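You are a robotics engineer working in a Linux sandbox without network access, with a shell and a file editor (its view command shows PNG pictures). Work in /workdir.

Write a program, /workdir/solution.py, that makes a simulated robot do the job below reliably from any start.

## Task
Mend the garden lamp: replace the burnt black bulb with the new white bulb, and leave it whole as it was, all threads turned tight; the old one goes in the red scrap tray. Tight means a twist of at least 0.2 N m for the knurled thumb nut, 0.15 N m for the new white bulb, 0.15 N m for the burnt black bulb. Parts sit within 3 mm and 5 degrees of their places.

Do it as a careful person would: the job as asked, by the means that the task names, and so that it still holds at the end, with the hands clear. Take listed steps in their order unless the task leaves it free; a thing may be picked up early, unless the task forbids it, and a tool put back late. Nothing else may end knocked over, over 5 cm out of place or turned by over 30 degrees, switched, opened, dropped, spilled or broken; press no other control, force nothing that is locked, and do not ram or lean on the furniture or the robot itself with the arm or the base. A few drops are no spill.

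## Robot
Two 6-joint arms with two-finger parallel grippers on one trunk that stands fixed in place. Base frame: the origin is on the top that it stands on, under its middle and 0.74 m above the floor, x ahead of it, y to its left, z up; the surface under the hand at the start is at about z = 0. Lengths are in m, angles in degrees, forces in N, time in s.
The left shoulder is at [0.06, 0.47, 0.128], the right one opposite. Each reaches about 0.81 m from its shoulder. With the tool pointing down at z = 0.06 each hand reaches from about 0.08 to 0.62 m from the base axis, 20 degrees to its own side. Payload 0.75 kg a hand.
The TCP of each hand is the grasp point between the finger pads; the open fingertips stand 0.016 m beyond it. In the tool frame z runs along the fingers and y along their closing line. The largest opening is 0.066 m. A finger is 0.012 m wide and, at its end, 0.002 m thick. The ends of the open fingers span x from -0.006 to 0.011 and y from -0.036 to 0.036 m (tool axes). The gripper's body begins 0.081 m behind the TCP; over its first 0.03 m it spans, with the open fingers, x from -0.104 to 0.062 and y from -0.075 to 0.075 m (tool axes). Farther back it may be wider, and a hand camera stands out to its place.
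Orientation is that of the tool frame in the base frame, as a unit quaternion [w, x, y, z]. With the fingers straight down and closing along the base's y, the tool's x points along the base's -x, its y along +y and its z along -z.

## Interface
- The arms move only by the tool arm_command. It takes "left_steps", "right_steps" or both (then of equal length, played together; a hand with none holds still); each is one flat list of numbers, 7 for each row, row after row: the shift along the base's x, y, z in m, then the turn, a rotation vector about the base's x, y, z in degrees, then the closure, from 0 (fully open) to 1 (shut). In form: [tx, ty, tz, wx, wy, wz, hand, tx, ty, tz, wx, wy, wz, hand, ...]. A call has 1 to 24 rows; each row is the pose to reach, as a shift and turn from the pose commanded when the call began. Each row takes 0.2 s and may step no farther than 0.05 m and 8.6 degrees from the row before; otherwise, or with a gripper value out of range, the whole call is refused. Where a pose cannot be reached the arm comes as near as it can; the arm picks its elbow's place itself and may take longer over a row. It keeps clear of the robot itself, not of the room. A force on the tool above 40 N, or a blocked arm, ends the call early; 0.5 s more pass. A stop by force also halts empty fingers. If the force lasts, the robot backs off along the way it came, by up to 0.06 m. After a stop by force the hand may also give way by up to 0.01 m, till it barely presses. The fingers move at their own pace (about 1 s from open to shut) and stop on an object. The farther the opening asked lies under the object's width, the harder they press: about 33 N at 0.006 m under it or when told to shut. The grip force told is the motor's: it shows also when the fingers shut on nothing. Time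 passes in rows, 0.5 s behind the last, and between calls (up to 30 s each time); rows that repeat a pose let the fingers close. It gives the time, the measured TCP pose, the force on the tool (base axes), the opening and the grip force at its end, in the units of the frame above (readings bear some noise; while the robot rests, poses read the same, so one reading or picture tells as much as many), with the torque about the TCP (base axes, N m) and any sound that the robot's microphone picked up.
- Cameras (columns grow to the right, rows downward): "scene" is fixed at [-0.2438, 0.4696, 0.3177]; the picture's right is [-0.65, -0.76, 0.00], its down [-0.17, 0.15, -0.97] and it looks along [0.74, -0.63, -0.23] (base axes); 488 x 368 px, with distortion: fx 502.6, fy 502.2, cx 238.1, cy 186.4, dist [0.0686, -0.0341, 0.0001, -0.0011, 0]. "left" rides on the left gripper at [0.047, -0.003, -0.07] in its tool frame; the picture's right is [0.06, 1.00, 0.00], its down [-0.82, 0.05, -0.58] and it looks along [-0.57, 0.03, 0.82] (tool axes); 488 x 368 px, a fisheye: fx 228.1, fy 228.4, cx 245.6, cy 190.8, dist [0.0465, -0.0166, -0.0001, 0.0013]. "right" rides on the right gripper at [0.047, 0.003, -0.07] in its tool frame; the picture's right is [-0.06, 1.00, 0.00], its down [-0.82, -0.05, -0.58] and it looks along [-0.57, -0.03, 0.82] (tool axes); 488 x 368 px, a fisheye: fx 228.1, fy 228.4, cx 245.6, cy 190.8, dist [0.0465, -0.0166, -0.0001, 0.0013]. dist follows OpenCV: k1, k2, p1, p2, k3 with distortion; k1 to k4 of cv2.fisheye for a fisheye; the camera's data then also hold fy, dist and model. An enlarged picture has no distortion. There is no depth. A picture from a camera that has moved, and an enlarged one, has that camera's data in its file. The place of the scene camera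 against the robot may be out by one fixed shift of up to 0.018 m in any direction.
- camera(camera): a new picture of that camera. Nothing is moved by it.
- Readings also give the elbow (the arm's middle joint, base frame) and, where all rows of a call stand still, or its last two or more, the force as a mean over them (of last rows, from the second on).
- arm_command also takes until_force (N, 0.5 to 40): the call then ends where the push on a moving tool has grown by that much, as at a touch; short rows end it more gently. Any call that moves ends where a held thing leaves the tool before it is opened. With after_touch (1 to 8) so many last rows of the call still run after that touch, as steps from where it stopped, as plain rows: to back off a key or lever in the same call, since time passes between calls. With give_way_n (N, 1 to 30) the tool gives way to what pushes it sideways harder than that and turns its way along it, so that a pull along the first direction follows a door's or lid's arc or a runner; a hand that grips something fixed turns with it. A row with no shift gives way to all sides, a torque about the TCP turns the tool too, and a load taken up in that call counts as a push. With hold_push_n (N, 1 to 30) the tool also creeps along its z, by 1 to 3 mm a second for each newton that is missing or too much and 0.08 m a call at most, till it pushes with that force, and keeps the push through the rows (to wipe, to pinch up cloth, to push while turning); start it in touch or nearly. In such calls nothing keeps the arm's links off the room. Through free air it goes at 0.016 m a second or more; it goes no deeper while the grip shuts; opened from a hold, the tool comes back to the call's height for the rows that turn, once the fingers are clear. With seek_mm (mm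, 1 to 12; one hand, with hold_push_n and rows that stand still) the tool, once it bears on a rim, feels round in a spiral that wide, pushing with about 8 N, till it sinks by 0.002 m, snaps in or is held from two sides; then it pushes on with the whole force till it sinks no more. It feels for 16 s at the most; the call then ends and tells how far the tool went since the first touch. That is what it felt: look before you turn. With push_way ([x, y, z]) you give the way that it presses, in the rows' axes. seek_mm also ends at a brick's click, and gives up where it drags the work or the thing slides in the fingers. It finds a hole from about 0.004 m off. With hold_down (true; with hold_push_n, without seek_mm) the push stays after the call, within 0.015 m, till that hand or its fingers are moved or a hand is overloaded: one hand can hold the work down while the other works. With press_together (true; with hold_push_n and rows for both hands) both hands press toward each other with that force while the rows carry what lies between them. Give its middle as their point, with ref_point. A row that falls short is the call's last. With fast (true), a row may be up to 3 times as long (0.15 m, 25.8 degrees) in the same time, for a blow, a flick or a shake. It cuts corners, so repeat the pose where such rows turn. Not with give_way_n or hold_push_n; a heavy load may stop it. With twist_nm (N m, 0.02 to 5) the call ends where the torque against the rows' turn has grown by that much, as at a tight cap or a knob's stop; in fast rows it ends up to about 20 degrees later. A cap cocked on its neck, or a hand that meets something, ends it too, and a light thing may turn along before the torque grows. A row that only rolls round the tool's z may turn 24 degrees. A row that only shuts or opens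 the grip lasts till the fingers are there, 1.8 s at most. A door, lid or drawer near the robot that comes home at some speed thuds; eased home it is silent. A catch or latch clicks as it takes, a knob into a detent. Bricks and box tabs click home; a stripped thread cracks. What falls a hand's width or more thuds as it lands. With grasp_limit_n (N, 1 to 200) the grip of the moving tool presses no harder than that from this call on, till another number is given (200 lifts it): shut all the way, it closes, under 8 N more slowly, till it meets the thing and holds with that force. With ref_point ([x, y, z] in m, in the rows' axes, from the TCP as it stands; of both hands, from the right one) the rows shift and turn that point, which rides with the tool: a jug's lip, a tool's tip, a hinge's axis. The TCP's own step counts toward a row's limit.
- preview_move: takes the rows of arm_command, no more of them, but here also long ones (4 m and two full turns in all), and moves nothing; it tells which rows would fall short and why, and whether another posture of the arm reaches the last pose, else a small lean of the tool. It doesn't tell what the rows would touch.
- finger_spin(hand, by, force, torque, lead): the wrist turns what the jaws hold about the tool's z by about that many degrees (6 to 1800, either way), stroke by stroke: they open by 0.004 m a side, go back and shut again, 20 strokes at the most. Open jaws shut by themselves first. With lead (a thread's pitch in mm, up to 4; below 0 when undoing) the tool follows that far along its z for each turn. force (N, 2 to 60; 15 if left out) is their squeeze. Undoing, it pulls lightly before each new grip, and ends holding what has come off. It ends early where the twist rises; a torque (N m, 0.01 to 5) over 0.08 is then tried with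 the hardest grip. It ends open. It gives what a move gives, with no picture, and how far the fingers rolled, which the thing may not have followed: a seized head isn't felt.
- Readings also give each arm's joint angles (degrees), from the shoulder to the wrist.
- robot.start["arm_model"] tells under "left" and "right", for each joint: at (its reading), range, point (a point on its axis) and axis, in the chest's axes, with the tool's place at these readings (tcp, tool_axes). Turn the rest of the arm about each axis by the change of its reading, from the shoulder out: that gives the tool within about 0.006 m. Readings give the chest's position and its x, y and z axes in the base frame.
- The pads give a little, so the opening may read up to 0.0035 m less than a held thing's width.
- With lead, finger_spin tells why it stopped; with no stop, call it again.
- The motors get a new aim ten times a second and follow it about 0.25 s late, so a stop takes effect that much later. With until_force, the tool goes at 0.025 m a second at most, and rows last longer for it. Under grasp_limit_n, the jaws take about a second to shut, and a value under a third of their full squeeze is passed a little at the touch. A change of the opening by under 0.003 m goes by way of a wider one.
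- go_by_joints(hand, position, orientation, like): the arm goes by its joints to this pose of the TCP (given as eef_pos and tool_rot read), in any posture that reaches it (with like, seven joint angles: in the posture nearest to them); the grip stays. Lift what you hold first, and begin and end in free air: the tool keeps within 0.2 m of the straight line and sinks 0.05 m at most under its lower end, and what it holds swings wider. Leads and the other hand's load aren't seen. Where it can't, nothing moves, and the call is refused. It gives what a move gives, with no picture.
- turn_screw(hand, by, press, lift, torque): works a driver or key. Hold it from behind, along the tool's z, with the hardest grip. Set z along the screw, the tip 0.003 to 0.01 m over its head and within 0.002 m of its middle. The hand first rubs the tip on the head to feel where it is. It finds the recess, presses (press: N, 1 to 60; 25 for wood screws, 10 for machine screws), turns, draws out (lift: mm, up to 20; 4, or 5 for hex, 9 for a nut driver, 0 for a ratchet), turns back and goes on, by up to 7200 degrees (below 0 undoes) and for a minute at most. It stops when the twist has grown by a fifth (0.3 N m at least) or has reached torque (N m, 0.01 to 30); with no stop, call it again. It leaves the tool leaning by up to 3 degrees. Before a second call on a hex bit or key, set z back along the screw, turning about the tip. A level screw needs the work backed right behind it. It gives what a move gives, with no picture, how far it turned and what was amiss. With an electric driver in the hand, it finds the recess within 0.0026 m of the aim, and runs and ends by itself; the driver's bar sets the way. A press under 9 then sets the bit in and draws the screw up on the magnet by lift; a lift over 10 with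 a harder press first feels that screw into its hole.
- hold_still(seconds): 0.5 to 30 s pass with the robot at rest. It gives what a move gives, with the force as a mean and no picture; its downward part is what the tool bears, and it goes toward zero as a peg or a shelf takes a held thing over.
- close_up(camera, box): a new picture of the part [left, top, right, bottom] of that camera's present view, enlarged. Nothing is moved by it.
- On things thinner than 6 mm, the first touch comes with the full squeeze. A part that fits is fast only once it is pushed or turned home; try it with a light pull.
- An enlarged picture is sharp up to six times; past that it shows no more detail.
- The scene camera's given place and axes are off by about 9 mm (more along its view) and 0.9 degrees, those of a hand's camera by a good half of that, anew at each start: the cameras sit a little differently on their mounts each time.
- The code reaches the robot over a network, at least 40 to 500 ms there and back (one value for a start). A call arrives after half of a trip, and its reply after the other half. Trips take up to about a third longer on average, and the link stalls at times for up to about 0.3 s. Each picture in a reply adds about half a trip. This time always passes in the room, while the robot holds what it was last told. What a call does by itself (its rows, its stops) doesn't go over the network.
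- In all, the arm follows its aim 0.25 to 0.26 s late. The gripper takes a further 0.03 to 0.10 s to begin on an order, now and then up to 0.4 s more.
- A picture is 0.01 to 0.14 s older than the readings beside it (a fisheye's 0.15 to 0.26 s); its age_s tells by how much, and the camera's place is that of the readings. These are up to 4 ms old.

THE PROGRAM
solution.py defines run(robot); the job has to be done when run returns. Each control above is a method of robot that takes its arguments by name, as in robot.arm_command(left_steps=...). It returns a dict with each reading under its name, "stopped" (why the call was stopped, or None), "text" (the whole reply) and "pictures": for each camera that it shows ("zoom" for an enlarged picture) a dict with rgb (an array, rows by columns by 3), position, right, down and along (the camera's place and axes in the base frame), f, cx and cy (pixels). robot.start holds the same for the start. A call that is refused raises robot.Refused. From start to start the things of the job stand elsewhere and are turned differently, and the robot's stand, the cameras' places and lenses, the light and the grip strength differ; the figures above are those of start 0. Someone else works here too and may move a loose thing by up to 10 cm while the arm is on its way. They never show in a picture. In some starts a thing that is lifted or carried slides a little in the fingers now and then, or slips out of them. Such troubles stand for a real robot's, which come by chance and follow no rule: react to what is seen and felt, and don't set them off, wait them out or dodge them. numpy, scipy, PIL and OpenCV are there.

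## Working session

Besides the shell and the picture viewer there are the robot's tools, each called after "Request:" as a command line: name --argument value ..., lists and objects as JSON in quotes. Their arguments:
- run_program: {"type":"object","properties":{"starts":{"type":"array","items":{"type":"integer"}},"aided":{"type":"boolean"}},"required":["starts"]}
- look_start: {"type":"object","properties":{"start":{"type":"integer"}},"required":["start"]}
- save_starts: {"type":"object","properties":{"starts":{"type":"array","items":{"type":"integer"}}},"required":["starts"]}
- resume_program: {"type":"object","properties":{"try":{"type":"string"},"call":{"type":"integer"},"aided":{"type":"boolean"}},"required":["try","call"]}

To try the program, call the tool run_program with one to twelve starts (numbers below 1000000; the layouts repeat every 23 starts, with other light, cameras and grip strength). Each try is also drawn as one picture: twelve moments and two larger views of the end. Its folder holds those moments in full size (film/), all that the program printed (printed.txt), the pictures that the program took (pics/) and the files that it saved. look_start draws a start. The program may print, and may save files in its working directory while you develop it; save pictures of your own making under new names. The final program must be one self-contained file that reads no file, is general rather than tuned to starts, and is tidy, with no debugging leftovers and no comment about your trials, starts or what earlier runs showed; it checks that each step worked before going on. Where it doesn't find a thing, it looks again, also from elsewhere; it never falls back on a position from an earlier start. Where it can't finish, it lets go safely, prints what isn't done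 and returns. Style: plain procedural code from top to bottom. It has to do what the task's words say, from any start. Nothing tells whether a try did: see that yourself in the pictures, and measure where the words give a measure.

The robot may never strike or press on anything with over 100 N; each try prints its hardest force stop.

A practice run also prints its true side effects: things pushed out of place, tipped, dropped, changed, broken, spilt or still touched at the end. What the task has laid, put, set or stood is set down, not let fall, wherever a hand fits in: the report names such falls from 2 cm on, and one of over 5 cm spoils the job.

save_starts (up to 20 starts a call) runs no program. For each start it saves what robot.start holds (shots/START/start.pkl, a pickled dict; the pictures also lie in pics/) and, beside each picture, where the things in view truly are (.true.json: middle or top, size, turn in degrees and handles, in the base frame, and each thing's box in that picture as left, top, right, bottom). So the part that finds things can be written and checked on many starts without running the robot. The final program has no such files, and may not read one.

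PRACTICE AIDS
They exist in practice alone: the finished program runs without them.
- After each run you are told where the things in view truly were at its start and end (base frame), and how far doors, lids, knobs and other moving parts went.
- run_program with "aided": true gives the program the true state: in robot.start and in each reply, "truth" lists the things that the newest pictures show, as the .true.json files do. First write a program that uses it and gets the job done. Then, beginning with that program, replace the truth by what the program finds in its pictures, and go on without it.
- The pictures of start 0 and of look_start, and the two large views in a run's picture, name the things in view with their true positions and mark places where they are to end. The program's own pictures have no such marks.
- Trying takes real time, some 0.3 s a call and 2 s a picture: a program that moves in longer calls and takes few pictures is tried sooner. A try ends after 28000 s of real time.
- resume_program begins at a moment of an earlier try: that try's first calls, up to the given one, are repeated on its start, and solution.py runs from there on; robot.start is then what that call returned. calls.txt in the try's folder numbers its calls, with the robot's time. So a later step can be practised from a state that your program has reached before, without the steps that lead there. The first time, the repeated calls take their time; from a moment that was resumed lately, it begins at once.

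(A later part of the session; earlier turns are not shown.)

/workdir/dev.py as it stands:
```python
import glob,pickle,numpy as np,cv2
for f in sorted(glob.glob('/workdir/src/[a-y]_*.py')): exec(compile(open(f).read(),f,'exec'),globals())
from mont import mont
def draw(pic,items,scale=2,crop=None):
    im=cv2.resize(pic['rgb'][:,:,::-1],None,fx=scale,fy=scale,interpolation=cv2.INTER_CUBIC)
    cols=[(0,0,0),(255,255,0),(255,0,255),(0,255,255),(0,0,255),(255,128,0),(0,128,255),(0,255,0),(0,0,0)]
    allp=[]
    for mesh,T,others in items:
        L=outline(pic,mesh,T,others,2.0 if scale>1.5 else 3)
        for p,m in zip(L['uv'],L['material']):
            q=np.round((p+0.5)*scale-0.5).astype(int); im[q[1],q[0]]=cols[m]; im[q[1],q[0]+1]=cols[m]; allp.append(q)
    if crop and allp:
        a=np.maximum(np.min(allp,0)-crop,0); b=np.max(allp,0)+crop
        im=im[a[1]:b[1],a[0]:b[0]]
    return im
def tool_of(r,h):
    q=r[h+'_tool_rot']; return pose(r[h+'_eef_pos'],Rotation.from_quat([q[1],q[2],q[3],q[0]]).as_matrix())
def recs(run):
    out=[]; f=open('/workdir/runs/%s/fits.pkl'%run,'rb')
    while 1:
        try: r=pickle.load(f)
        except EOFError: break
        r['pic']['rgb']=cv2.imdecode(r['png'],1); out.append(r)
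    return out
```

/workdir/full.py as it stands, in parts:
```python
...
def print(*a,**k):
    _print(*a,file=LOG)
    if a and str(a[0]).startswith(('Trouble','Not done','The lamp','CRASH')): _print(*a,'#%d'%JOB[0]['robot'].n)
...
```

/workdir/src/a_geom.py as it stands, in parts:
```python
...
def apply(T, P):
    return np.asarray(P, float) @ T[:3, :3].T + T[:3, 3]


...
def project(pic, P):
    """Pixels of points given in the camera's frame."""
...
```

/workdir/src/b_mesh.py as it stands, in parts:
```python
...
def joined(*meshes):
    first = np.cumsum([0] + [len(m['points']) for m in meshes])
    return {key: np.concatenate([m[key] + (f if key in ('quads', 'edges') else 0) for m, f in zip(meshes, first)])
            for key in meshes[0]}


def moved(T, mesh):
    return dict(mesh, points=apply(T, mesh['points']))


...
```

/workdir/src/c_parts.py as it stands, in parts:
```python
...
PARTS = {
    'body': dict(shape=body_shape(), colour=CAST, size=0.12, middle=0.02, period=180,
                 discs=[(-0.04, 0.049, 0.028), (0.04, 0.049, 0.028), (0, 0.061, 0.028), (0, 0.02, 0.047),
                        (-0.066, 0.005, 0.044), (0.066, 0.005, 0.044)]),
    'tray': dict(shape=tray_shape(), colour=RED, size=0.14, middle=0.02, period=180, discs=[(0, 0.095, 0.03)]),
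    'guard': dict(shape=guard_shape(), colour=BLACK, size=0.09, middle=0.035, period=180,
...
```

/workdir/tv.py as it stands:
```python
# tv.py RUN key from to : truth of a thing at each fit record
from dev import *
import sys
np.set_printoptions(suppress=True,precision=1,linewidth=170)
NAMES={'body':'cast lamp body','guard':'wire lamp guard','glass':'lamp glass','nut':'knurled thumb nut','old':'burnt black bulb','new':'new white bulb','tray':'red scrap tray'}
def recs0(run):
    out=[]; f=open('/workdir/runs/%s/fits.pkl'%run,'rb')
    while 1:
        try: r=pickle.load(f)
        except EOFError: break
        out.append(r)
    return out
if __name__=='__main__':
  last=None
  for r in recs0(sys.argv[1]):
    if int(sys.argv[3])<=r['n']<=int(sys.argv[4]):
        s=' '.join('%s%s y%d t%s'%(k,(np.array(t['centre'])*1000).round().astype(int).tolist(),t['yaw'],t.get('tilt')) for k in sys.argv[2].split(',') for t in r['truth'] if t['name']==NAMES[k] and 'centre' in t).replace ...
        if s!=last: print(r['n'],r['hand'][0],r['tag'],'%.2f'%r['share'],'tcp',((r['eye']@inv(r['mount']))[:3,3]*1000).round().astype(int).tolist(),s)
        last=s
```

View /workdir/m.png

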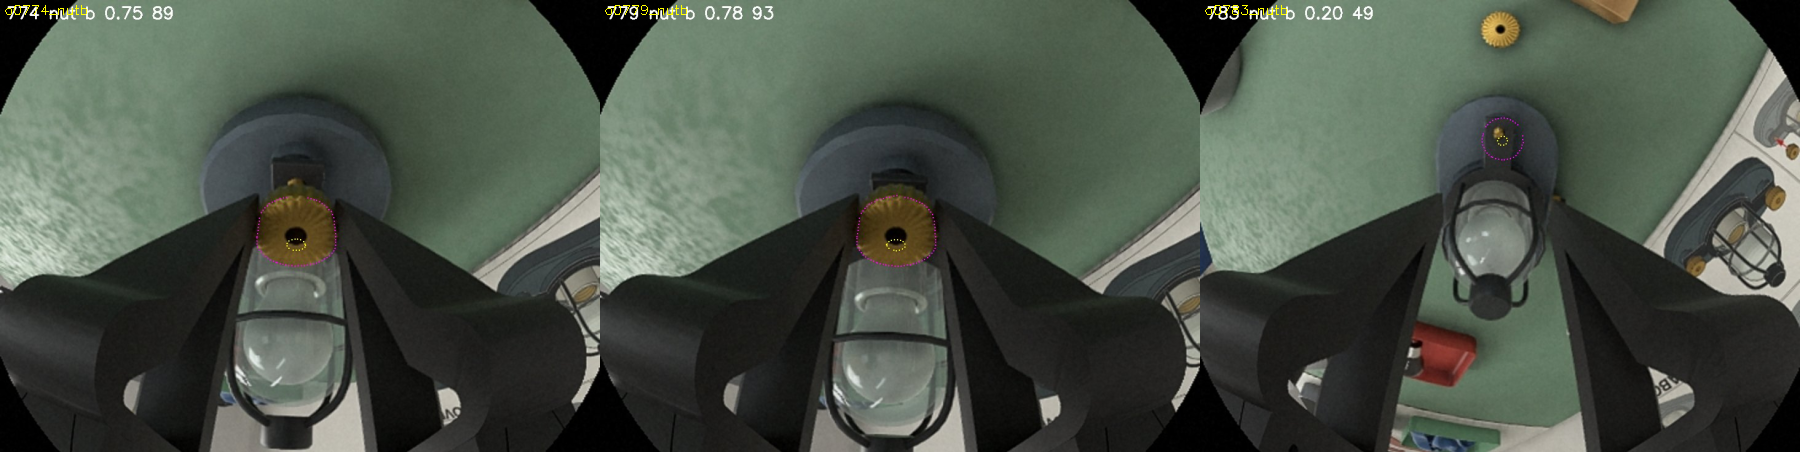

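```bash
cd /workdir && cat > crop.py <<'E'
# crop.py RUN out scale n1:tag n2:tag ... crops round the fitted outline, raw and overlaid
from tv import *
run=sys.argv[1]; sc=float(sys.argv[2]); want=[w.split(':') for w in sys.argv[3:]]; R=recs0(run); ims=[]
for n,tag in want:
    r=[r for r in R if r['n']==int(n) and r['tag'].startswith(tag)][-1]; r['pic']['rgb']=cv2.imdecode(r['png'],1)
    name=r['tag']; shape=PARTS[name]['shape'] if name in PARTS else joined(*[moved(r['parts'][k][1],PARTS[k]['shape']) for k in r['seated']])
    c=project(r['pic'],apply(r['T'],shape['points'].mean(0))); im=draw(r['pic'],[(shape,r['T'],[])],sc); raw=draw(r['pic'],[],sc)
    h=180; x,y=np.clip((c*sc).astype(int),h,[im.shape[1]-h,im.shape[0]-h]); a=np.vstack([raw[y-h:y+h,x-h:x+h],im[y-h:y+h,x-h:x+h]]).copy()
    cv2.putText(a,'%s %.2f'%(n,r['share']),(5,25),0,0.8,(255,255,255),2); ims.append(a)
cv2.imwrite('/workdir/m.png',np.hstack(ims))
E
python3 crop.py 028_start11 3 746:nut 751:nut 756:nut 759:nut 779:nut; cat t12.py; python3 t12.py 028_start11 | tail -22
```

```text
import sys
from dev import *
np.set_printoptions(suppress=True,precision=1,linewidth=200)
for r in recs(sys.argv[1]):
    if r['tag'] in r['parts'] and r['parts'][r['tag']][0] in('left','right'):
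        p=PARTS[r['tag']]; H=r['mount']@r['T']; H0=r['parts'][r['tag']][1]
        print(r['n'],r['tag'],'%.2f'%r['share'],'grip pt',1000*(apply(H,(0,0,p['grip']))-p['pad']),'axis',np.degrees(H[:2,2]),'was',1000*(apply(H0,(0,0,p['grip']))-p['pad']),np.degrees(H0[:2,2]),'gap',r['gap'])
552 glass 0.84 grip pt [-2.   0.1 -2. ] axis [0.5 0.2] was [-2.1  0.1 -2. ] [0.5 0.2] gap 0.056
561 glass 0.83 grip pt [-2.1  0.1 -1.9] axis [0.5 0.2] was [-2.   0.1 -2. ] [0.5 0.2] gap 0.056
568 glass 0.99 grip pt [-2.   0.1 -2. ] axis [3.2 0.2] was [-2.1  0.1 -1.9] [0.5 0.2] gap 0.056
574 glass 0.93 grip pt [-2.1  0.1 -2. ] axis [3.2 0.2] was [-2.   0.1 -2. ] [3.2 0.2] gap 0.056
579 glass 0.99 grip pt [-1.8  0.1 -2.1] axis [3.2 0.2] was [-2.1  0.1 -2. ] [3.2 0.2] gap 0.056
596 guard 0.79 grip pt [-0.6  0.2 -0.8] axis [-0.3  0.5] was [ 0.1 -0.  -1.3] [0.1 0.1] gap 0.022
600 guard 0.88 grip pt [-0.6  0.1 -1. ] axis [-0.3  0.4] was [-0.6  0.2 -0.8] [-0.3  0.5] gap 0.022
605 guard 0.83 grip pt [-0.5  0.1 -1. ] axis [-0.2  0.3] was [-0.6  0.1 -1. ] [-0.3  0.4] gap 0.022
617 guard 0.86 grip pt [-0.6  0.2 -1. ] axis [-0.3  0.4] was [-0.5  0.1 -1. ] [-0.2  0.3] gap 0.022
624 guard 0.87 grip pt [-0.6  0.2 -1.1] axis [-0.3  0.4] was [-0.6  0.2 -1. ] [-0.3  0.4] gap 0.022
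633 guard 0.81 grip pt [-0.7 -0.  -0.9] axis [-0.8  0.2] was [-0.6  0.2 -1.1] [-0.3  0.4] gap 0.022
649 nut a 0.80 grip pt [-0.8 -0.  -1. ] axis [-0.3 -0.6] was [-0.5  1.9 -1.3] [-0.2 -0.6] gap 0.0244
653 nut a 0.80 grip pt [-0.9  0.2 -0.9] axis [-0.3 -0.6] was [-0.8 -0.  -1. ] [-0.3 -0.6] gap 0.0244
660 nut a 0.82 grip pt [-0.1  0.1 -2.1] axis [-0.3 -0.5] was [-0.9  0.2 -0.9] [-0.3 -0.6] gap 0.0244
666 nut a 0.83 grip pt [-0.  -0.  -2.2] axis [-0.3 -0.5] was [-0.1  0.1 -2.1] [-0.3 -0.5] gap 0.0244
674 nut a 0.83 grip pt [-0.  -0.  -2.2] axis [-0.3 -0.5] was [-0.  -0.  -2.2] [-0.3 -0.5] gap 0.0244
678 nut a 0.82 grip pt [ 0.   0.  -2.2] axis [-0.3 -0.4] was [-0.  -0.  -2.2] [-0.3 -0.5] gap 0.0244
759 nut b 0.80 grip pt [-4.1  0.2  0.8] axis [-16.9   0.5] was [-0.3  0.5 -1. ] [-0.  -0.4] gap 0.0249
762 nut b 0.79 grip pt [-4.3  0.2  1. ] axis [-16.8   0.5] was [-4.1  0.2  0.8] [-16.9   0.5] gap 0.0249
769 nut b 0.80 grip pt [-4.2  0.2  0.9] axis [-16.8   0.5] was [-4.3  0.2  1. ] [-16.8   0.5] gap 0.0249
774 nut b 0.75 grip pt [-4.1  0.2  0.8] axis [-16.8   0.5] was [-4.2  0.2  0.9] [-16.8   0.5] gap 0.0249
779 nut b 0.78 grip pt [-4.2  0.2  0.8] axis [-16.7   0.5] was [-4.1  0.2  0.8] [-16.8   0.5] gap 0.0249
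```

View /workdir/m.png

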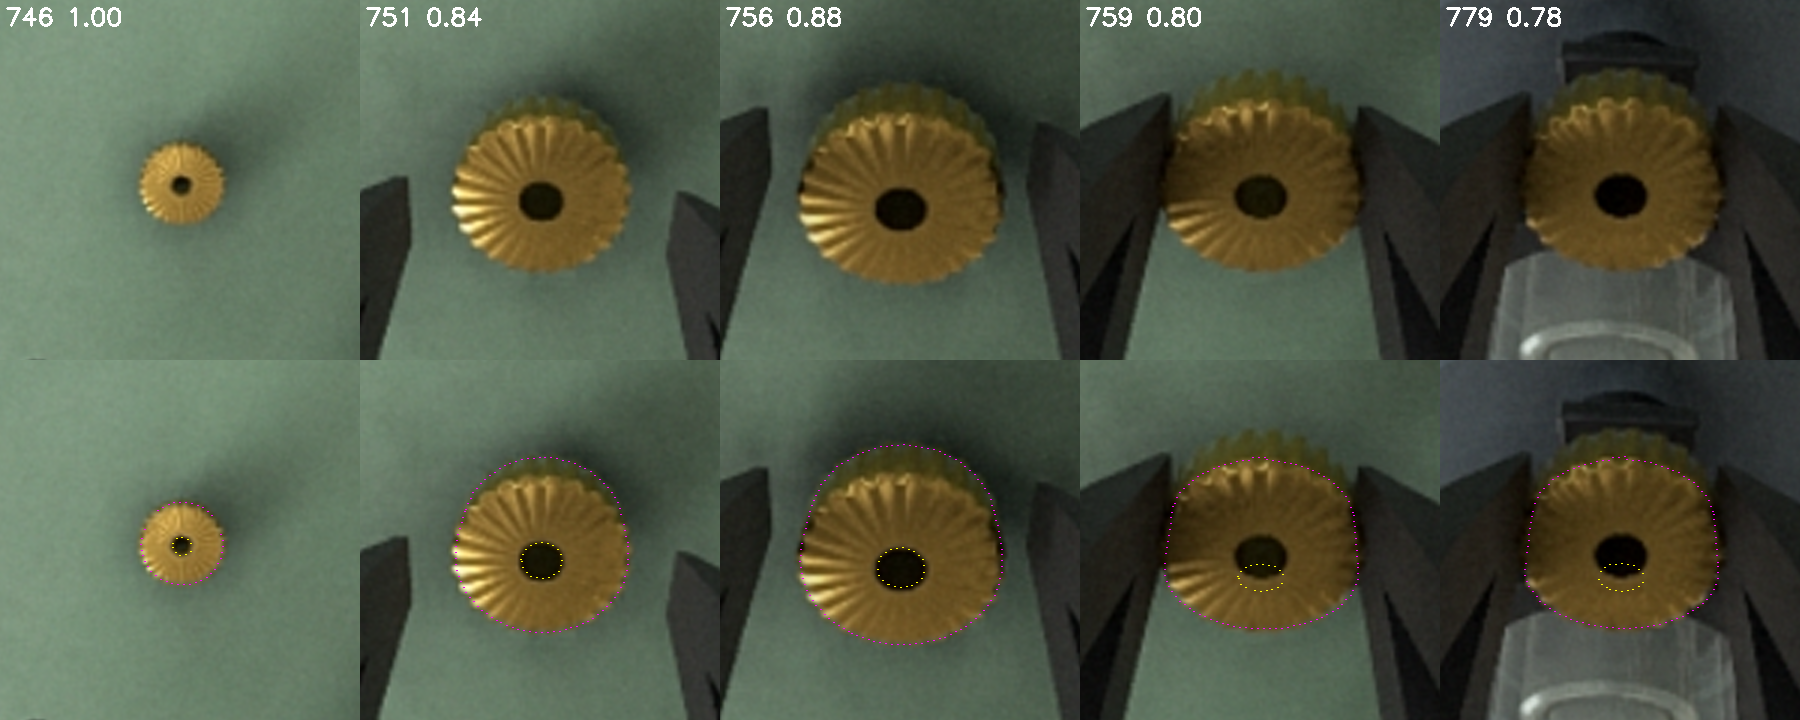

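```bash
cd /workdir && awk '/DONE take the nut a/{f=1} f' runs/028_start8/log.txt | grep -v "lower \[" | cut -c1-200 | sed -n 3,34p; python3 tv.py 028_start8 nut,body 150 240 | cut -c1-150 | head -20
```

```text
    fit #163 lamp 0.95 473
    fit #167 lamp 0.85 551
    fit #171 lamp 0.85 488
    fit #176 lamp 0.95 327
    fit #176 nut b 0.94 105
   unscrew nut b 0.0044 [-0.5 -0.6 -2.7] 0.033 #176 t412
    fit #189 lamp 0.93 331
    fit #189 nut b 0.94 109
   unscrew nut b 0.0002 [-2.2 -1.1 -8.2] 0.0334 #189 t467
    fit #192 lamp 0.92 387
    fit #192 nut b 0.93 110
    fit #198 lamp 0.94 390
    fit #198 nut b 0.88 104
    fit #208 lamp 0.95 401
    fit #208 nut b 0.89 105
    fit #214 lamp 0.93 420
    fit #214 nut b 0.95 102
    fit #217 follows 0.97 240
   risen 0.001 0.0011 #217 t518
    fit #219 nut b 0.75 102
    fit #223 nut b 0.76 98
   #224 arm_command: stops so far: 1, the hardest at 40 N | stopped in row 3 (right hand): the force on the tool passed its limit at 40 N (the readings are from after the stop); the commanded pose is 
Trouble while trying to take the nut b off: the right arm was stopped on its way
== saved t224 call 224 t 528.0 real 792
BACK body:lamp[325.6,-101.7,0.0] y58 guard:lamp[325.6,-101.7,29.0] y58 glass:lamp[325.6,-101.7,21.0] y58 nut a:table[418.4,-180.7,-0.0] y120 nut b:right[179.9,-144.5,34.0] y99 old bulb:lamp[325.6,-101
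   #225 arm_command: stops so far: 1, the hardest at 40 N 
   #226 arm_command: stops so far: 1, the hardest at 40 N 
   #227 arm_command: stops so far: 1, the hardest at 40 N 
    fit #228 nut b 0.78 103
   #229 arm_command: stops so far: 2, the hardest at 44 N | stopped in row 4 (right hand): the force on the tool passed its limit at 44 N (the readings are from after the stop); the commanded pose is 
Trouble while trying to take the nut b off: the right arm was stopped on its way
== saved t229 call 229 t 534.7 real 809
151 r nut a 0.78 tcp [422, -181, 59] nut[420,-175,48] y97 t0 nut[291,-154,40] y-121 t0 body[331,-100,24] y-121 t0
163 r lamp 0.95 tcp [294, -156, 162] nut[418,-176,8] y98 t0 nut[291,-154,40] y-121 t0 body[331,-100,24] y-121 t0
176 r lamp 0.95 tcp [292, -156, 51] nut[418,-176,8] y98 t0 nut[291,-154,41] y-35 t0 body[331,-100,24] y-121 t0
189 r lamp 0.93 tcp [290, -158, 50] nut[418,-176,8] y98 t0 nut[291,-154,45] y-13 t0 body[331,-100,24] y-120 t0
208 r lamp 0.95 tcp [290, -158, 55] nut[418,-176,8] y98 t0 nut[291,-154,46] y147 t0 body[331,-100,24] y-120 t0
217 r follows 0.97 tcp [291, -158, 60] nut[418,-176,8] y98 t0 nut[291,-155,47] y147 t0 body[330,-101,24] y-120 t0
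219 r nut b 0.75 tcp [291, -157, 68] nut[418,-176,8] y98 t0 nut[291,-154,55] y147 t4 body[330,-102,28] y-121 t4
223 r nut b 0.76 tcp [182, -149, 64] nut[418,-176,8] y98 t0 nut[181,-148,49] y-173 t1 body[243,-123,25] y-153 t1
228 r nut b 0.78 tcp [176, -152, 67] nut[418,-176,8] y98 t0 nut[176,-153,54] y175 t3 body[237,-129,27] y-153 t3
233 r nut b 0.76 tcp [163, -157, 65] nut[418,-176,8] y98 t0 nut[164,-161,52] y176 t3 body[226,-136,26] y-153 t3
238 r nut b 0.73 tcp [155, -154, 64] nut[418,-176,8] y98 t0 nut[157,-162,57] y177 t5 body[218,-139,29] y-153 t5
```

```bash
cd /workdir && for s in 7 9 10 11 12 13 14 15 17 18 19; do echo "== $s: $(grep -E 'unscrew|risen' runs/028_start$s/log.txt | awk '{if($1=="risen") printf "R%.1f/%.1f | ",$2*1000,$3*1000; else printf "%.1f ",$4*1000}')"; done
```

```text
== 7: 5.1 1.4 R0.3/9.0 | 4.8 1.9 R0.2/4.7 | 7.8 7.6 4.6 0.6 R0.4/8.0 | 
== 9: 4.8 0.8 R-0.1/9.0 | 4.2 1.2 R-0.1/9.4 | 8.4 3.7 1.2 R0.0/7.0 | 
== 10: 5.3 1.3 R0.7/8.2 | 4.7 2.1 R5.7/6.0 | -1.0 R0.4/8.3 | 8.5 3.5 -0.2 R0.3/7.0 | 
== 11: 4.8 2.1 R1.6/5.0 | 4.9 2.1 R0.6/6.2 | 7.3 3.6 1.2 R0.1/8.9 | 
== 12: 5.5 2.3 R0.5/6.3 | 4.4 1.0 R0.6/8.1 | 8.1 3.6 0.2 R1.3/9.4 | 
== 13: 5.0 1.2 R-0.0/8.9 | 4.7 1.3 R-0.0/5.4 | 8.1 3.9 0.2 R0.2/7.2 | 
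== 14: 5.1 1.3 R0.2/8.1 | 4.4 0.7 R0.2/5.9 | 8.0 7.9 3.3 -0.6 R0.1/9.5 | 
== 15: 5.1 1.0 R0.8/8.0 | 4.7 1.2 R0.0/6.8 | 8.4 3.5 -0.1 R-0.0/6.6 | 
== 17: 4.9 1.1 R0.2/10.2 | 4.2 1.1 R0.1/7.4 | 8.1 4.5 0.6 R0.5/8.0 | 
== 18: 4.9 0.9 R0.4/8.3 | 4.8 1.7 R0.4/5.8 | 8.0 3.2 -0.5 R4.5/9.6 | 
== 19: 5.0 1.8 R0.1/11.7 | 4.9 1.9 R0.1/4.1 | 8.2 4.9 1.2 R0.1/5.8 | 
```

```bash
cd /workdir && awk '/DONE put the nut a/{f=1} f' runs/028_start7/log.txt | grep -v "lower \[\|fit #\|tighten\|^==\|stops so far: 1, the hardest at 40 N $" | cut -c1-170 | sed -n 2,40p; python3 tv.py 028_start7 nut,body 730 1130 | cut -c1-150 | head -40
```

```text
   put_on nut b True [-0.8  0.3 23.3] [14.8 -3.5 -0.1] #709 t1330
   put_on nut b True [-0.1  0.4  8.2] [ 7.6 -8.8  0.5] #714 t1337
   put_on nut b True [-0.2 -0.3 -0.9] [ 7.5 -8.6  0.7] #720 t1345
   screw nut b 0.0066 [-0.7 -1.  -2. ] #735 t1365
   screw nut b 0.0029 [ 0.4 -1.9 -4.4] #748 t1422
   screw nut b 0.0028 [  1.6  -5.  -13.3] #772 t1491
Trouble while trying to put the nut b on: the right arm was stopped on its way
BACK body:lamp[352.6,-110.1,0.0] y-88 guard:lamp[352.6,-110.1,29.0] y-88 glass:lamp[352.6,-110.1,21.0] y-88 nut a:lamp[354.4,-176.1,33.0] y-88 nut b:lamp[351.8,-40.5,35.5
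   #777 arm_command: stops so far: 1, the hardest at 40 N | stopped in row 3 (right hand): the force on the tool passed its limit at 40 N (the readings are from after the
Trouble while trying to put the nut b on: the right arm was stopped on its way
BACK body:lamp[352.6,-110.1,0.0] y-88 guard:lamp[352.6,-110.1,29.0] y-88 glass:lamp[352.6,-110.1,21.0] y-88 nut a:lamp[354.4,-176.1,33.0] y-88 nut b:lamp[351.8,-40.5,35.5
   screw nut b 0.002 [-1.  -1.5 -1.4] #798 t1529
   screw nut b 0.0025 [-0.7 -3.6 -6.1] #810 t1574
   screw nut b 0.0019 [ 1.9 -0.9 -5.5] #832 t1636
   screw nut b 0.0018 [ 2.4  0.5 -7.7] #852 t1691
   screw nut b 0.0022 [-1.5 -2.9 -8.3] #873 t1746
   screw nut b 0.0016 [ 0.8  0.2 -5.4] #893 t1804
   screw nut b 0.0019 [ 0.3 -1.  -7. ] #912 t1855
   screw nut b 0.0016 [ 2.8 -0.4 -7.9] #932 t1909
Trouble while trying to put the nut b on: the nut b does not get tight
BACK body:lamp[343.0,-104.9,-0.2] y-90 guard:lamp[343.0,-104.9,28.8] y-90 glass:lamp[343.0,-104.9,20.8] y-90 nut a:lamp[342.3,-170.9,32.8] y-90 nut b:lamp[343.8,-36.8,32.
   screw nut b 0.0017 [-1.5 -0.5 -1.6] #966 t1982
   screw nut b 0.0021 [-4.  -3.8 -5. ] #977 t2022
   screw nut b 0.0015 [ 0.4 -0.5 -6.2] #997 t2078
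   screw nut b 0.0014 [ 0.  -1.4 -5.5] #1016 t2127
   screw nut b 0.0016 [ 1.2 -0.8 -5. ] #1036 t2176
   screw nut b 0.0017 [-0.3 -3.4 -6.1] #1056 t2228
   screw nut b 0.0014 [-0.   0.  -6.2] #1075 t2280
   screw nut b 0.0012 [ 0.3 -0.9 -4.5] #1094 t2329
DONE put the nut b on body:lamp[330.8,-108.5,0.0] y-87 guard:lamp[330.8,-108.5,29.0] y-87 glass:lamp[330.8,-108.5,21.0] y-87 nut a:lamp[333.6,-174.4,33.0] y-87 nut b:lamp
DONE take the hands away body:lamp[330.8,-108.5,0.0] y-87 guard:lamp[330.8,-108.5,29.0] y-87 glass:lamp[330.8,-108.5,21.0] y-87 nut a:lamp[333.6,-174.4,33.0] y-87 nut b:l
The lamp is mended.
730 r lamp 0.80 tcp [361, -44, 76] nut[359,-42,46] y-135 t0 nut[358,-174,40] y-128 t0 body[365,-108,24] y-91 t0
748 r lamp 0.75 tcp [361, -44, 52] nut[360,-42,42] y165 t0 nut[358,-174,40] y-127 t0 body[365,-107,24] y-91 t0
772 r lamp 0.69 tcp [356, -45, 42] nut[351,-42,42] y-12 t0 nut[354,-174,40] y-123 t0 body[359,-107,24] y-89 t0
781 r lamp 0.92 tcp [352, -42, 158] nut[353,-41,42] y-12 t0 nut[354,-173,40] y-124 t0 body[360,-107,24] y-90 t0
810 r lamp 0.74 tcp [352, -42, 49] nut[350,-41,41] y-154 t0 nut[352,-173,40] y-123 t0 body[357,-106,24] y-89 t0
832 r lamp 0.75 tcp [350, -45, 49] nut[350,-40,41] y176 t0 nut[350,-172,40] y-124 t0 body[357,-105,24] y-90 t0
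852 r lamp 0.72 tcp [350, -44, 47] nut[351,-38,41] y158 t0 nut[349,-170,40] y-123 t0 body[357,-104,24] y-91 t0
873 r lamp 0.69 tcp [347, -40, 47] nut[345,-39,41] y135 t0 nut[347,-171,40] y-120 t0 body[353,-104,24] y-89 t0
893 r lamp 0.74 tcp [345, -42, 49] nut[346,-38,41] y123 t0 nut[345,-170,40] y-125 t0 body[352,-103,24] y-90 t0
912 r lamp 0.76 tcp [343, -41, 48] nut[343,-38,41] y115 t0 nut[344,-170,40] y-124 t0 body[350,-103,24] y-90 t0
932 r lamp 0.76 tcp [343, -43, 47] nut[344,-36,41] y104 t0 nut[342,-168,40] y-124 t0 body[349,-101,24] y-91 t0
956 r lamp 0.89 tcp [344, -40, 160] nut[341,-36,41] y89 t0 nut[341,-168,40] y-119 t0 body[347,-101,24] y-90 t0
977 r lamp 0.72 tcp [338, -37, 50] nut[335,-38,41] y84 t0 nut[339,-170,40] y-117 t0 body[344,-103,24] y-88 t0
997 r lamp 0.76 tcp [335, -41, 48] nut[335,-38,41] y77 t0 nut[338,-170,40] y-117 t0 body[343,-103,24] y-89 t0
1016 r lamp 0.75 tcp [334, -41, 49] nut[333,-38,41] y71 t0 nut[337,-170,40] y-117 t0 body[341,-103,24] y-89 t0
1036 r lamp 0.79 tcp [335, -42, 49] nut[334,-37,41] y65 t0 nut[335,-169,40] y-118 t0 body[341,-102,24] y-89 t0
1056 r lamp 0.75 tcp [332, -42, 48] nut[328,-39,41] y57 t0 nut[333,-171,40] y-116 t0 body[337,-103,24] y-88 t0
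1075 r lamp 0.76 tcp [327, -43, 48] nut[326,-39,41] y51 t0 nut[332,-171,40] y-116 t0 body[336,-104,24] y-87 t0
1094 r lamp 0.77 tcp [328, -43, 50] nut[326,-38,41] y47 t0 nut[331,-170,40] y-116 t0 body[335,-103,24] y-88 t0
1123 r lamp 0.75 tcp [327, -44, 49] nut[326,-38,41] y21 t0 nut[331,-170,40] y-116 t0 body[335,-103,24] y-88 t0
```

```bash
cd /workdir && for s in 9 10 12 13 15 17 18 19; do echo "== $s"; awk '/DONE put the old/{f=1} f' runs/028_start$s/log.txt | awk '/screw|tighten|DONE|Trouble/{ if($1=="screw") {gsub(/[\[\]]/,""); printf "S%.1f(z%s) ",$4*1000,$7} else if($1=="tighten") printf "%d ",$5*100; else if($1=="DONE") {match($0,/\| body[^t]*t[0-9]+/); b=substr($0,RSTART+2,RLENGTH-2); match($0,/ glass\[[^t]*t[0-9]+/); printf "-> %s %s %s %s\n",$4,$5,b,substr($0,RSTART,RLENGTH)} else printf "TROUBLE "}' | grep -v "hands away"; done
```

```text
== 9
-> old bulb body[308,-108,24] y-114 t0  glass[97,-119,43] y-116 t0
S9.3(z-3.2) S4.8(z-1.5) S2.2(z1.) 0 0 3 0 0 1 2 2 4 5 4 5 2 -2 3 0 3 4 1 7 14 13 10 0 12 18 29 46 -> new bulb body[302,-110,24] y-123 t0  glass[97,-119,43] y-116 t0
-> glass on body[301,-110,24] y-123 t0  glass[296,-106,64] y-122 t0
-> guard on body[301,-110,24] y-123 t0  glass[295,-108,64] y-123 t0
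S6.9(z-1.2) S2.6(z-1.8) S0.4(z1.8) 16 24 36 27 43 47 35 44 28 41 -> nut a body[301,-109,24] y-122 t0  glass[294,-106,65] y-122 t1
S5.5(z0.1) S1.3(z-0.2) 11 1 0 9 0 0 7 0 4 13 10 4 17 7 10 16 15 11 22 17 15 18 26 20 19 26 24 17 33 39 25 35 35 11 39 43 -> nut b body[300,-110,24] y-122 t0  glass[294,-106,64] y-123 t0
== 10
-> old bulb body[324,-80,24] y-90 t0  glass[163,-80,43] y-72 t0
S9.6(z-0.3) S5.2(z-2.1) S1.8(z-0.6) 7 3 8 6 5 10 11 2 8 7 3 6 9 10 10 1 3 7 27 26 62 -> new bulb body[324,-80,24] y-91 t0  glass[163,-80,43] y-72 t0
-> glass on body[324,-80,24] y-91 t0  glass[318,-79,64] y-92 t0
-> guard on body[324,-80,24] y-91 t0  glass[316,-80,64] y-92 t0
S6.2(z-1.6) S2.1(z-1.) S0.5(z1.) 32 48 53 -> nut a body[323,-80,24] y-92 t0  glass[316,-81,65] y-93 t1
S5.1(z-2.9) S1.2(z-2.3) 1 0 4 5 5 5 6 5 1 2 8 1 8 1 9 8 14 15 17 16 14 21 18 19 17 18 23 26 30 28 19 29 29 22 28 33 S0.8(z-2.) 33 36 37 28 43 27 21 47 45 -> nut b body[323,-80,24] y-92 t0  glass[316,-80,64] y-93 t0
== 12
-> old bulb body[320,-85,24] y-136 t0  glass[168,-21,43] y-118 t0
S9.3(z-2.7) S4.9(z-3.4) S2.1(z1.3) 12 10 2 4 1 4 5 1 1 7 5 11 11 9 0 6 3 1 -3 4 4 7 15 30 36 47 -> new bulb body[320,-85,24] y-136 t0  glass[168,-21,43] y-118 t0
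-> glass on body[320,-85,24] y-136 t0  glass[316,-80,64] y-138 t0
-> guard on body[320,-85,24] y-136 t0  glass[316,-81,64] y-138 t0
S6.8(z-1.4) S2.4(z-4.9) S0.2(z-5.3) 0 7 6 7 35 74 -> nut a body[321,-87,24] y-139 t0  glass[316,-82,64] y-141 t0
S5.3(z0.1) S1.4(z-0.) S1.0(z1.4) 26 28 30 28 32 36 40 41 35 32 41 -> nut b body[321,-87,24] y-139 t0  glass[316,-82,64] y-141 t0
== 13
-> old bulb body[353,-117,24] y-70 t0  glass[233,-134,43] y-147 t0
S9.4(z-2.2) S5.4(z-2.) S2.4(z0.3) 12 5 8 2 3 -1 4 0 0 1 2 4 4 5 3 1 2 -3 8 10 13 20 34 63 -> new bulb body[352,-117,24] y-70 t0  glass[233,-134,43] y-147 t0
-> glass on body[352,-117,24] y-70 t0  glass[347,-122,64] y-70 t0
-> guard on body[352,-117,24] y-70 t0  glass[347,-122,64] y-70 t0
S6.7(z-2.6) S2.3(z-1.) S0.7(z0.9) 31 17 36 33 46 36 19 42 38 -> nut a body[352,-119,24] y-72 t0  glass[346,-123,65] y-71 t1
S4.9(z-0.2) S1.1(z-5.3) -1 3 0 -2 1 18 6 3 43 7 7 66 -> nut b body[348,-122,24] y-68 t0  glass[343,-125,65] y-68 t1
== 15
-> old bulb body[221,-86,24] y-71 t0  glass[374,-69,43] y-86 t0
S9.8(z-1.) S5.5(z-1.3) S2.4(z3.) 11 6 5 11 5 8 6 6 5 1 7 10 3 6 7 5 3 0 0 4 10 18 23 31 63 -> new bulb body[221,-86,24] y-71 t0  glass[374,-69,43] y-86 t0
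-> glass on body[221,-86,24] y-71 t0  glass[215,-90,64] y-70 t0
-> guard on body[221,-86,24] y-71 t0  glass[215,-89,64] y-70 t0
S6.6(z0.4) S2.2(z0.9) S0.9(z4.1) 19 41 53 -> nut a body[220,-87,24] y-72 t0  glass[214,-90,65] y-71 t1
S5.2(z-2.2) S1.3(z-3.3) 2 2 0 5 1 2 7 -2 29 6 5 9 6 8 24 8 11 20 12 15 23 14 15 18 16 16 36 20 23 24 23 26 32 23 29 28 S0.7(z-5.8) 26 18 33 24 40 47 36 42 42 -> nut b body[220,-87,24] y-73 t0  glass[214,-89,64] y-72 t0
== 17
-> old bulb body[161,-61,24] y-87 t0  glass[267,59,43] y-69 t0
S9.5(z-2.2) S5.4(z-1.9) S2.2(z0.5) 7 5 6 7 3 6 8 8 4 10 8 5 4 6 8 4 7 12 25 33 30 31 70 -> new bulb body[169,-58,24] y-95 t0  glass[267,59,43] y-69 t0
-> glass on body[169,-58,24] y-95 t0  glass[162,-57,64] y-94 t0
-> guard on body[169,-58,24] y-95 t0  glass[163,-58,64] y-95 t0
S6.5(z-0.1) S2.5(z0.) S1.1(z2.3) 40 44 51 -> nut a body[168,-59,24] y-96 t0  glass[162,-59,65] y-96 t1
S5.3(z-0.3) S1.3(z-1.4) 5 5 6 9 6 5 5 9 12 7 13 12 14 19 18 22 26 24 17 20 26 27 27 28 26 27 28 24 28 33 24 34 27 18 39 40 S0.9(z-0.5) 33 43 39 11 46 25 38 -> nut b body[167,-59,24] y-96 t0  glass[161,-59,64] y-95 t0
== 18
-> old bulb body[193,66,24] y-110 t0  glass[341,61,43] y-93 t0
S9.4(z-3.1) S7.6(z-14.4) S3.4(z8.1) 2 5 6 2 4 3 3 5 4 9 1 5 4 5 3 5 6 5 5 2 3 4 1 6 4 5 3 3 6 7 5 12 18 28 31 80 -> new bulb body[195,60,24] y-115 t0  glass[341,61,43] y-93 t0
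-> glass on body[195,60,24] y-115 t0  glass[189,61,64] y-116 t0
-> guard on body[195,60,24] y-115 t0  glass[189,62,64] y-115 t0
S6.4(z-1.4) S2.7(z-2.6) S1.1(z-0.1) 35 6 35 43 28 32 26 31 29 27 27 31 22 26 27 17 27 22 15 32 13 17 29 24 14 35 29 -> nut a body[194,62,24] y-114 t0  glass[188,63,65] y-114 t1
S5.1(z0.3) S1.1(z-0.) 8 -2 1 4 3 0 5 5 6 5 8 12 10 12 9 11 17 15 19 16 16 19 20 19 21 20 34 15 26 20 24 33 27 27 33 28 S0.5(z-4.5) 19 39 22 19 44 28 32 46 37 -> nut b body[194,61,24] y-114 t0  glass[187,63,64] y-114 t0
== 19
-> old bulb body[375,3,24] y-153 t0  glass[241,-122,43] y-147 t0
S9.2(z-2.8) S5.8(z-4.2) S3.1(z-14.4) 5 1 0 4 2 2 5 6 9 7 6 5 6 7 7 3 9 9 4 8 9 7 9 2 5 7 11 17 27 32 38 -> new bulb body[365,19,24] y-176 t0  glass[241,-122,43] y-147 t0
-> glass on body[365,19,24] y-176 t0  glass[364,25,64] y-175 t0
-> guard on body[365,19,24] y-176 t0  glass[363,25,64] y-175 t0
S6.5(z-0.) S4.0(z-3.6) S0.8(z10.) 9 0 33 3 6 43 6 10 51 -> nut a body[368,27,24] y-172 t0  glass[365,34,64] y-169 t0
TROUBLE S4.8(z0.1) S0.9(z-0.8) 10 2 5 9 2 7 5 5 5 6 3 5 6 3 7 7 7 9 9 5 9 10 4 7 11 10 9 7 7 12 11 13 13 8 10 16 S0.5(z-0.) 15 18 22 20 13 17 24 26 28 37 36 52 -> nut b body[364,26,24] y-174 t0  glass[363,32,64] y-171 t0
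```

```bash
cd /workdir && awk '/DONE put the guard/{f=1} f' runs/028_start19/log.txt | grep -v "lower \[\|fit #\|^==\|stops so far: 1, the hardest at 40 N $" | cut -c1-170 | sed -n 5,21p; python3 tv.py 028_start19 nut,body 630 730 | cut -c1-150 | head -20; echo; python3 tv.py 028_start19 new,body 400 520 | cut -c1-150 | tail -8; echo;  python3 tv.py 028_start13 nut,body 700 742 | cut -c1-150 | tail -4
```

```text
   put_on nut a True [ 0.2 -0.4  4.3] [-2.8  0.1  0.8] #615 t928
   put_on nut a True [-0.4  0.7 23.4] [ 0.5 -0.1  0. ] #619 t932
   put_on nut a True [-0.3  1.5  6.4] [ 0.4 -0.1  0. ] #624 t937
   put_on nut a True [-0.6 -0.6  4.4] [0.2 0.6 0.2] #631 t945
   put_on nut a True [-0.5 -1.8  4.9] [-0.1  0.5  0.2] #634 t948
   put_on nut a True [-0.3  0.2 26.5] [ 0.2 -0.  -0.1] #637 t951
   put_on nut a True [0.4 0.8 3.5] [ 0.5  0.  -0. ] #644 t958
   put_on nut a True [0.8 0.2 0.8] [ 0.5  0.  -0. ] #647 t961
   screw nut a 0.0065 [ 1.1 -0.1 -0. ] #651 t964
   screw nut a 0.004 [ 3.8 -2.1 -3.6] #665 t1018
   screw nut a 0.0008 [ 2.4 -1.7 10. ] #688 t1082
   tighten nut a 16.0 0.0993 0 31.3 #697 t1092
   tighten nut a 32.0 0.0088 0 31.3 #698 t1092
   tighten nut a 47.0 0.3313 0 31.8 #699 t1093
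   tighten nut a 16.0 0.0382 0 18.7 #703 t1099
   tighten nut a 32.0 0.0689 0 19.2 #704 t1100
   tighten nut a 47.0 0.4393 0 22.3 #705 t1100
631 l lamp 0.74 tcp [426, 29, 64] nut[429,28,50] y109 t1 nut[201,31,8] y-40 t0 body[365,19,24] y-176 t0
634 l lamp 0.73 tcp [426, 28, 64] nut[430,27,51] y109 t0 nut[201,31,8] y-40 t0 body[365,19,24] y-176 t0
637 l lamp 0.83 tcp [425, 30, 86] nut[429,30,73] y109 t0 nut[201,31,8] y-40 t0 body[365,19,24] y-176 t0
644 l lamp 0.76 tcp [425, 30, 62] nut[429,30,49] y109 t1 nut[201,31,8] y-40 t0 body[365,19,24] y-176 t0
647 l lamp 0.73 tcp [426, 31, 60] nut[430,30,46] y109 t0 nut[201,31,8] y-40 t0 body[365,19,24] y-176 t0
665 l lamp 0.71 tcp [426, 33, 54] nut[432,34,44] y-1 t0 nut[201,31,8] y-40 t0 body[368,23,24] y-176 t0
688 l lamp 0.76 tcp [428, 34, 64] nut[433,35,40] y89 t0 nut[201,31,8] y-40 t0 body[368,23,24] y-176 t0
714 l lamp 0.65 tcp [427, 38, 43] nut[431,43,40] y-13 t0 nut[201,31,8] y-40 t0 body[368,27,24] y-172 t0
720 l nut b 1.00 tcp [199, 29, 163] nut[429,39,40] y-33 t0 nut[201,31,8] y-40 t0 body[365,24,24] y-173 t0

404 l lamp 0.80 tcp [371, 10, 81] new[365,19,65] y-56 t0 body[368,13,24] y-165 t0
425 l lamp 0.99 tcp [359, 20, 69] new[365,19,62] y-5 t0 body[368,13,24] y-165 t0
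479 l lamp 0.83 tcp [363, 18, 70] new[364,25,59] y80 t0 body[365,19,24] y-176 t0

702 r lamp 0.83 tcp [332, -58, 49] nut[324,-60,43] y79 t0 nut[367,-185,40] y-172 t0 body[351,-120,24] y-71 t0
739 r lamp 0.80 tcp [326, -55, 44] nut[317,-64,42] y-96 t0 nut[367,-186,40] y-168 t0 body[348,-122,24] y-68 t0
```

```bash
cd /workdir && grep -h -i "sound\|crack\|thud\|click" runs/028_*/log.txt | cut -c1-200 | sed 's/#[0-9]*//' | sort | uniq -c | head; grep -h "#224" runs/028_start8/log.txt | cut -c150-420; grep -h "^   #" runs/028_*/log.txt | grep -v "hardest at" | sed 's/#[0-9]*//; s/[0-9.]\+/N/g' | cut -c1-230 | sort | uniq -c | sort -rn | head; awk '/DONE take the glass/{f=1} f' runs/028_start14/log.txt | grep -v "lower \[\|fit #" | cut -c1-200 | sed -n 3,8p
```

```text
gs are from after the stop); the commanded pose is now the measured one STOP stopped in row 3 (right hand): the force
      6     arm_command: stopped in row N (right hand): the held thing left the tool; the commanded pose is now the measured one STOP stopped in row N (right hand): the held 
      4     arm_command: stopped in row N (right hand): the held thing left the tool; the commanded pose is now the measured one STOP stopped in row N (right hand): the held
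      3     arm_command: left hand out of reach, approached as far as the arm can: row N (row N: joint N at its end (N is at the shoulder); short by N m and N degrees) 
      2     arm_command: stopped in row N (left hand): the held thing left the tool; the commanded pose is now the measured one STOP stopped in row N (left hand): the held t
      1     arm_command: stopped in row N (left hand): the held thing left the tool; the commanded pose is now the measured one STOP stopped in row N (left hand): the held 
      1     arm_command: left hand out of reach, approached as far as the arm can: row N (row N: the arm is stretched; short by N m and N degrees) 
   unscrew old bulb 0.008 [ 0.1 -1.7 -4.4] 0.05 #294 t520
   unscrew old bulb 0.0079 [-0.8 -1.2 -6.2] 0.054 #303 t540
   unscrew old bulb 0.0033 [-0.4 -0.7 -9.6] 0.0483 #311 t558
   unscrew old bulb -0.0006 [ -0.2  -0.8 -14.2] 0.048 #319 t576
   risen 0.0001 0.0095 #339 t602
DONE put the old bulb in the tray body:lamp[270.8,-83.0,0.2] y-64 guard:table[521.9,-440.0,-2.5] y-56 glass:table[150.8,-180.3,0.7] y-52 nut a:table[392.5,-150.5,-1.7] y-105 nut b:table[238.9,60.2,-0.
```

```bash
cd /workdir && for s in 7 9 10 11 12 13 14 15 17 18 19; do grep -B1 -A1 -h "held thing left\|out of reach" runs/028_start$s/log.txt | grep -v "^--" | cut -c1-75 | paste -sd'|' | sed "s/^/$s /; s/  */ /g" | cut -c1-520; done; grep -h "joint . at its" runs/028_*/log.txt | cut -c1-200;  awk '/DONE take the glass/{f=1} f' runs/028_start14/log.txt | grep  "#29[4-9]\|#30[0-3]" | cut -c1-100; sed -n 294,303p runs/028_start14/calls.txt
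```

```text
7 unscrew old bulb 0.0078 [-1.8 -0.4 -6.9] 0.0491 #293 t616| #295 arm_command: stopped in row 1 (right hand): the held thing left the| fit #302 lamp 0.98 190
9 fit #311 old bulb 0.97 118| #315 arm_command: stopped in row 15 (right hand): the held thing left th| fit #317 lamp 0.99 155| unscrew old bulb 0.0012 [-0.2 0.2 -5.6] 0.0501 #317 t596| #320 arm_command: stopped in row 15 (right hand): the held thing left th| fit #324 lamp 0.94 167
10 
11 fit #332 old bulb 0.91 112| #336 arm_command: stopped in row 5 (right hand): the held thing left the| fit #338 lamp 0.93 228| unscrew old bulb 0.0012 [-1.6 1.2 -6.3] 0.0496 #338 t566| #342 arm_command: stopped in row 15 (right hand): the held thing left th| fit #346 lamp 0.92 234| fit #1481 nut b 0.26 73| #1484 arm_command: left hand out of reach, approached as far as the arm |Trouble while trying to put the nut b on: the left arm was stopped on its w|BACK body:lamp[338.1,-48.7,1.3] y-70 guard:lamp[338.1,-48.7,3
12 unscrew old bulb 0.0002 [-0.4 -0.8 -5.2] 0.0507 #324 t565| #326 arm_command: stopped in row 1 (right hand): the held thing left the| fit #334 lamp 0.99 145
13 unscrew old bulb 0.0002 [ 0.1 -0.9 -6.4] 0.0508 #312 t586| #314 arm_command: stopped in row 1 (right hand): the held thing left the| fit #320 lamp 0.93 241
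14 
15 unscrew old bulb 0.0084 [-1.3 -0.7 -6.5] 0.0486 #290 t497| #292 arm_command: stopped in row 1 (right hand): the held thing left the| fit #298 lamp 0.94 239
17 
18 unscrew old bulb 0.008 [-0.4 -0.5 -2.3] 0.0505 #304 t523| #309 arm_command: stopped in row 5 (left hand): the held thing left the | fit #311 lamp 0.91 202| screw new bulb 0.0094 [-0.6 -0.5 -3.1] #422 t678| #424 arm_command: stopped in row 1 (right hand): the held thing left the| #426 arm_command: stopped in row 15 (right hand): the held thing left th| fit #428 lamp 0.85 193
19 unscrew old bulb 0.0082 [-0.4 -1. -0.8] 0.0509 #290 t523| #294 arm_command: stopped in row 15 (left hand): the held thing left the| fit #296 lamp 1.00 232| unscrew old bulb 0.0049 [-2. 0.3 -5.2] 0.0506 #296 t535| #301 arm_command: stopped in row 5 (left hand): the held thing left the | fit #303 lamp 0.95 257| fit #602 nut a 0.78 113| #604 arm_command: left hand out of reach, approached as far as the arm c| fit #606 lamp 0.87 357
   #1484 arm_command: left hand out of reach, approached as far as the arm can: row 15 (row 15: joint 4 at its end (1 is at the shoulder); short by 0.007 m and 2.0 degrees) 
   #1486 arm_command: left hand out of reach, approached as far as the arm can: row 8 (row 8: joint 6 at its end (1 is at the shoulder); short by 0.003 m and 3.0 degrees) 
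   #1488 arm_command: left hand out of reach, approached as far as the arm can: row 9 (row 9: joint 4 at its end (1 is at the shoulder); short by 0.003 m and 5.0 degrees) 
    fit #294 lamp 1.00 199
    fit #294 old bulb 0.96 112
   unscrew old bulb 0.008 [ 0.1 -1.7 -4.4] 0.05 #294 t520
    fit #303 lamp 0.99 213
    fit #303 old bulb 0.99 126
   unscrew old bulb 0.0079 [-0.8 -1.2 -6.2] 0.054 #303 t540
294 520.8 s camera
295 522.4 s arm_command
296 524.3 s arm_command
297 525.4 s arm_command
298 526.8 s arm_command
299 531.7 s arm_command
300 536.4 s arm_command
301 539.1 s arm_command
302 540.5 s arm_command
303 540.7 s camera
```

```bash
cd /workdir && cat > tm.py <<'E'
import pickle,sys,numpy as np
np.set_printoptions(suppress=True,precision=1,linewidth=170)
f=open('runs/%s/moves.pkl'%sys.argv[1],'rb')
while 1:
    try: n,h,b,g,q,c=pickle.load(f)
    except EOFError: break
    if int(sys.argv[2])<=n<=int(sys.argv[3]): print(n,h[0],'goal',g,'got',q-g,'cmd',c-q)
E
python3 tm.py 028_start11 1474 1490; grep -A3 "#1481" runs/028_start11/log.txt | cut -c1-200 | tail -3; python3 - <<'E'
import pickle
s=pickle.load(open('/workdir/shots/0/start.pkl','rb')); print(s['arm_model']['left']['range'], s['arm_model']['right']['range'])
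E
```

```text
1474 l goal [ 47.7   5.5 119.8  54.7  35.7  46.9] got [ 0.3 -0.  -0.1  0.  -0.2 -0.1] cmd [ 0.3 -0.5 -0.5 -0.  -0.5  0.1]
1475 l goal [ 50.6   8.3 119.7  63.7  26.5  55.8] got [-0.1 -0.1  0.   1.1  0.2  1. ] cmd [ 0.3 -0.4 -0.5 -1.  -0.7 -0.9]
1476 l goal [ 53.8  10.6 119.8  73.9  17.7  65.9] got [-0.   0.  -0.   0.8  0.2  0.7] cmd [ 0.4 -0.4 -0.5 -1.3 -0.8 -1. ]
1477 l goal [ 57.4  12.2 119.8  83.5   8.9  75.6] got [ 0.1 -0.1 -0.   2.4 -0.2  2.3] cmd [ 0.3 -0.3 -0.5 -3.1 -0.7 -2.6]
1478 l goal [ 61.3  12.1 119.7  83.9  -0.3  86.8] got [-0.1  0.1 -0.  -8.   0.1 -7.5] cmd [ 0.3 -0.4 -0.5  4.6 -0.8  5.2]
1479 l goal [ 64.8  13.3 119.7  72.8  -9.2  88.3] got [ 0.1 -0.2 -0.1  5.  -0.1  5.3] cmd [ 0.3 -0.2 -0.3 -0.8 -0.7 -0. ]
1480 l goal [ 68.2  15.  119.6  68.8 -18.3  84.6] got [-0.2 -0.   0.  -0.6  0.5 -0.1] cmd [ 0.4 -0.2 -0.3 -0.3 -1.2 -0.1]
1482 r goal [  7.9 -28.1 112.9   1.4  94.9   9.6] got [ 1.   0.3  0.1 -0.1  0.1  1.4] cmd [-1.2  0.1  1.3  0.8 -0.5 -1.7]
1483 r goal [  7.9 -28.3 118.4   1.4  89.6   9.6] got [ 0.4 -0.7  0.3  0.1  0.   0.5] cmd [-1.6 -0.3  1.8  0.7 -0.8 -2.2]
1485 l goal [ 65.2   2.1 116.5 -88.6   8.3 -68.8] got [  0.2  -0.7  -0.3 178.8 -16.5 180.1] cmd [-0.1 -0.1 -0.   1.4  0.2  0.1]
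1486 l goal [ 61.3   2.4 109.7   3.8  15.1  25.7] got [  2.8   0.1   1.8 152.4 -26.9 150.1] cmd [-2.9  1.3 -2.1 28.8 -3.7 30. ]
1487 l goal [48.7 24.7 69.8 35.1 78.2 61.1] got [  -2.1   -2.3    4.  -147.6 -146.4 -148.4] cmd [-0.5  3.6 -6.1 -4.1 -6.4 -2.1]
   #1484 arm_command: left hand out of reach, approached as far as the arm can: row 15 (row 15: joint 4 at its end (1 is at the shoulder); short by 0.007 m and 2.0 degrees) 
Trouble while trying to put the nut b on: the left arm was stopped on its way
== saved t1484 call 1484 t 2409.1 real 3129
[[-175.0, 175.0], [-104.0, 70.0], [0.0, 0.0], [2.0, 178.0], [-175.0, 175.0], [-105.0, 126.0], [-175.0, 175.0]] [[-175.0, 175.0], [-104.0, 70.0], [0.0, 0.0], [2.0, 178.0], [-175.0, 175.0], [-105.0, 126.0], [-175.0, 175.0]]
```

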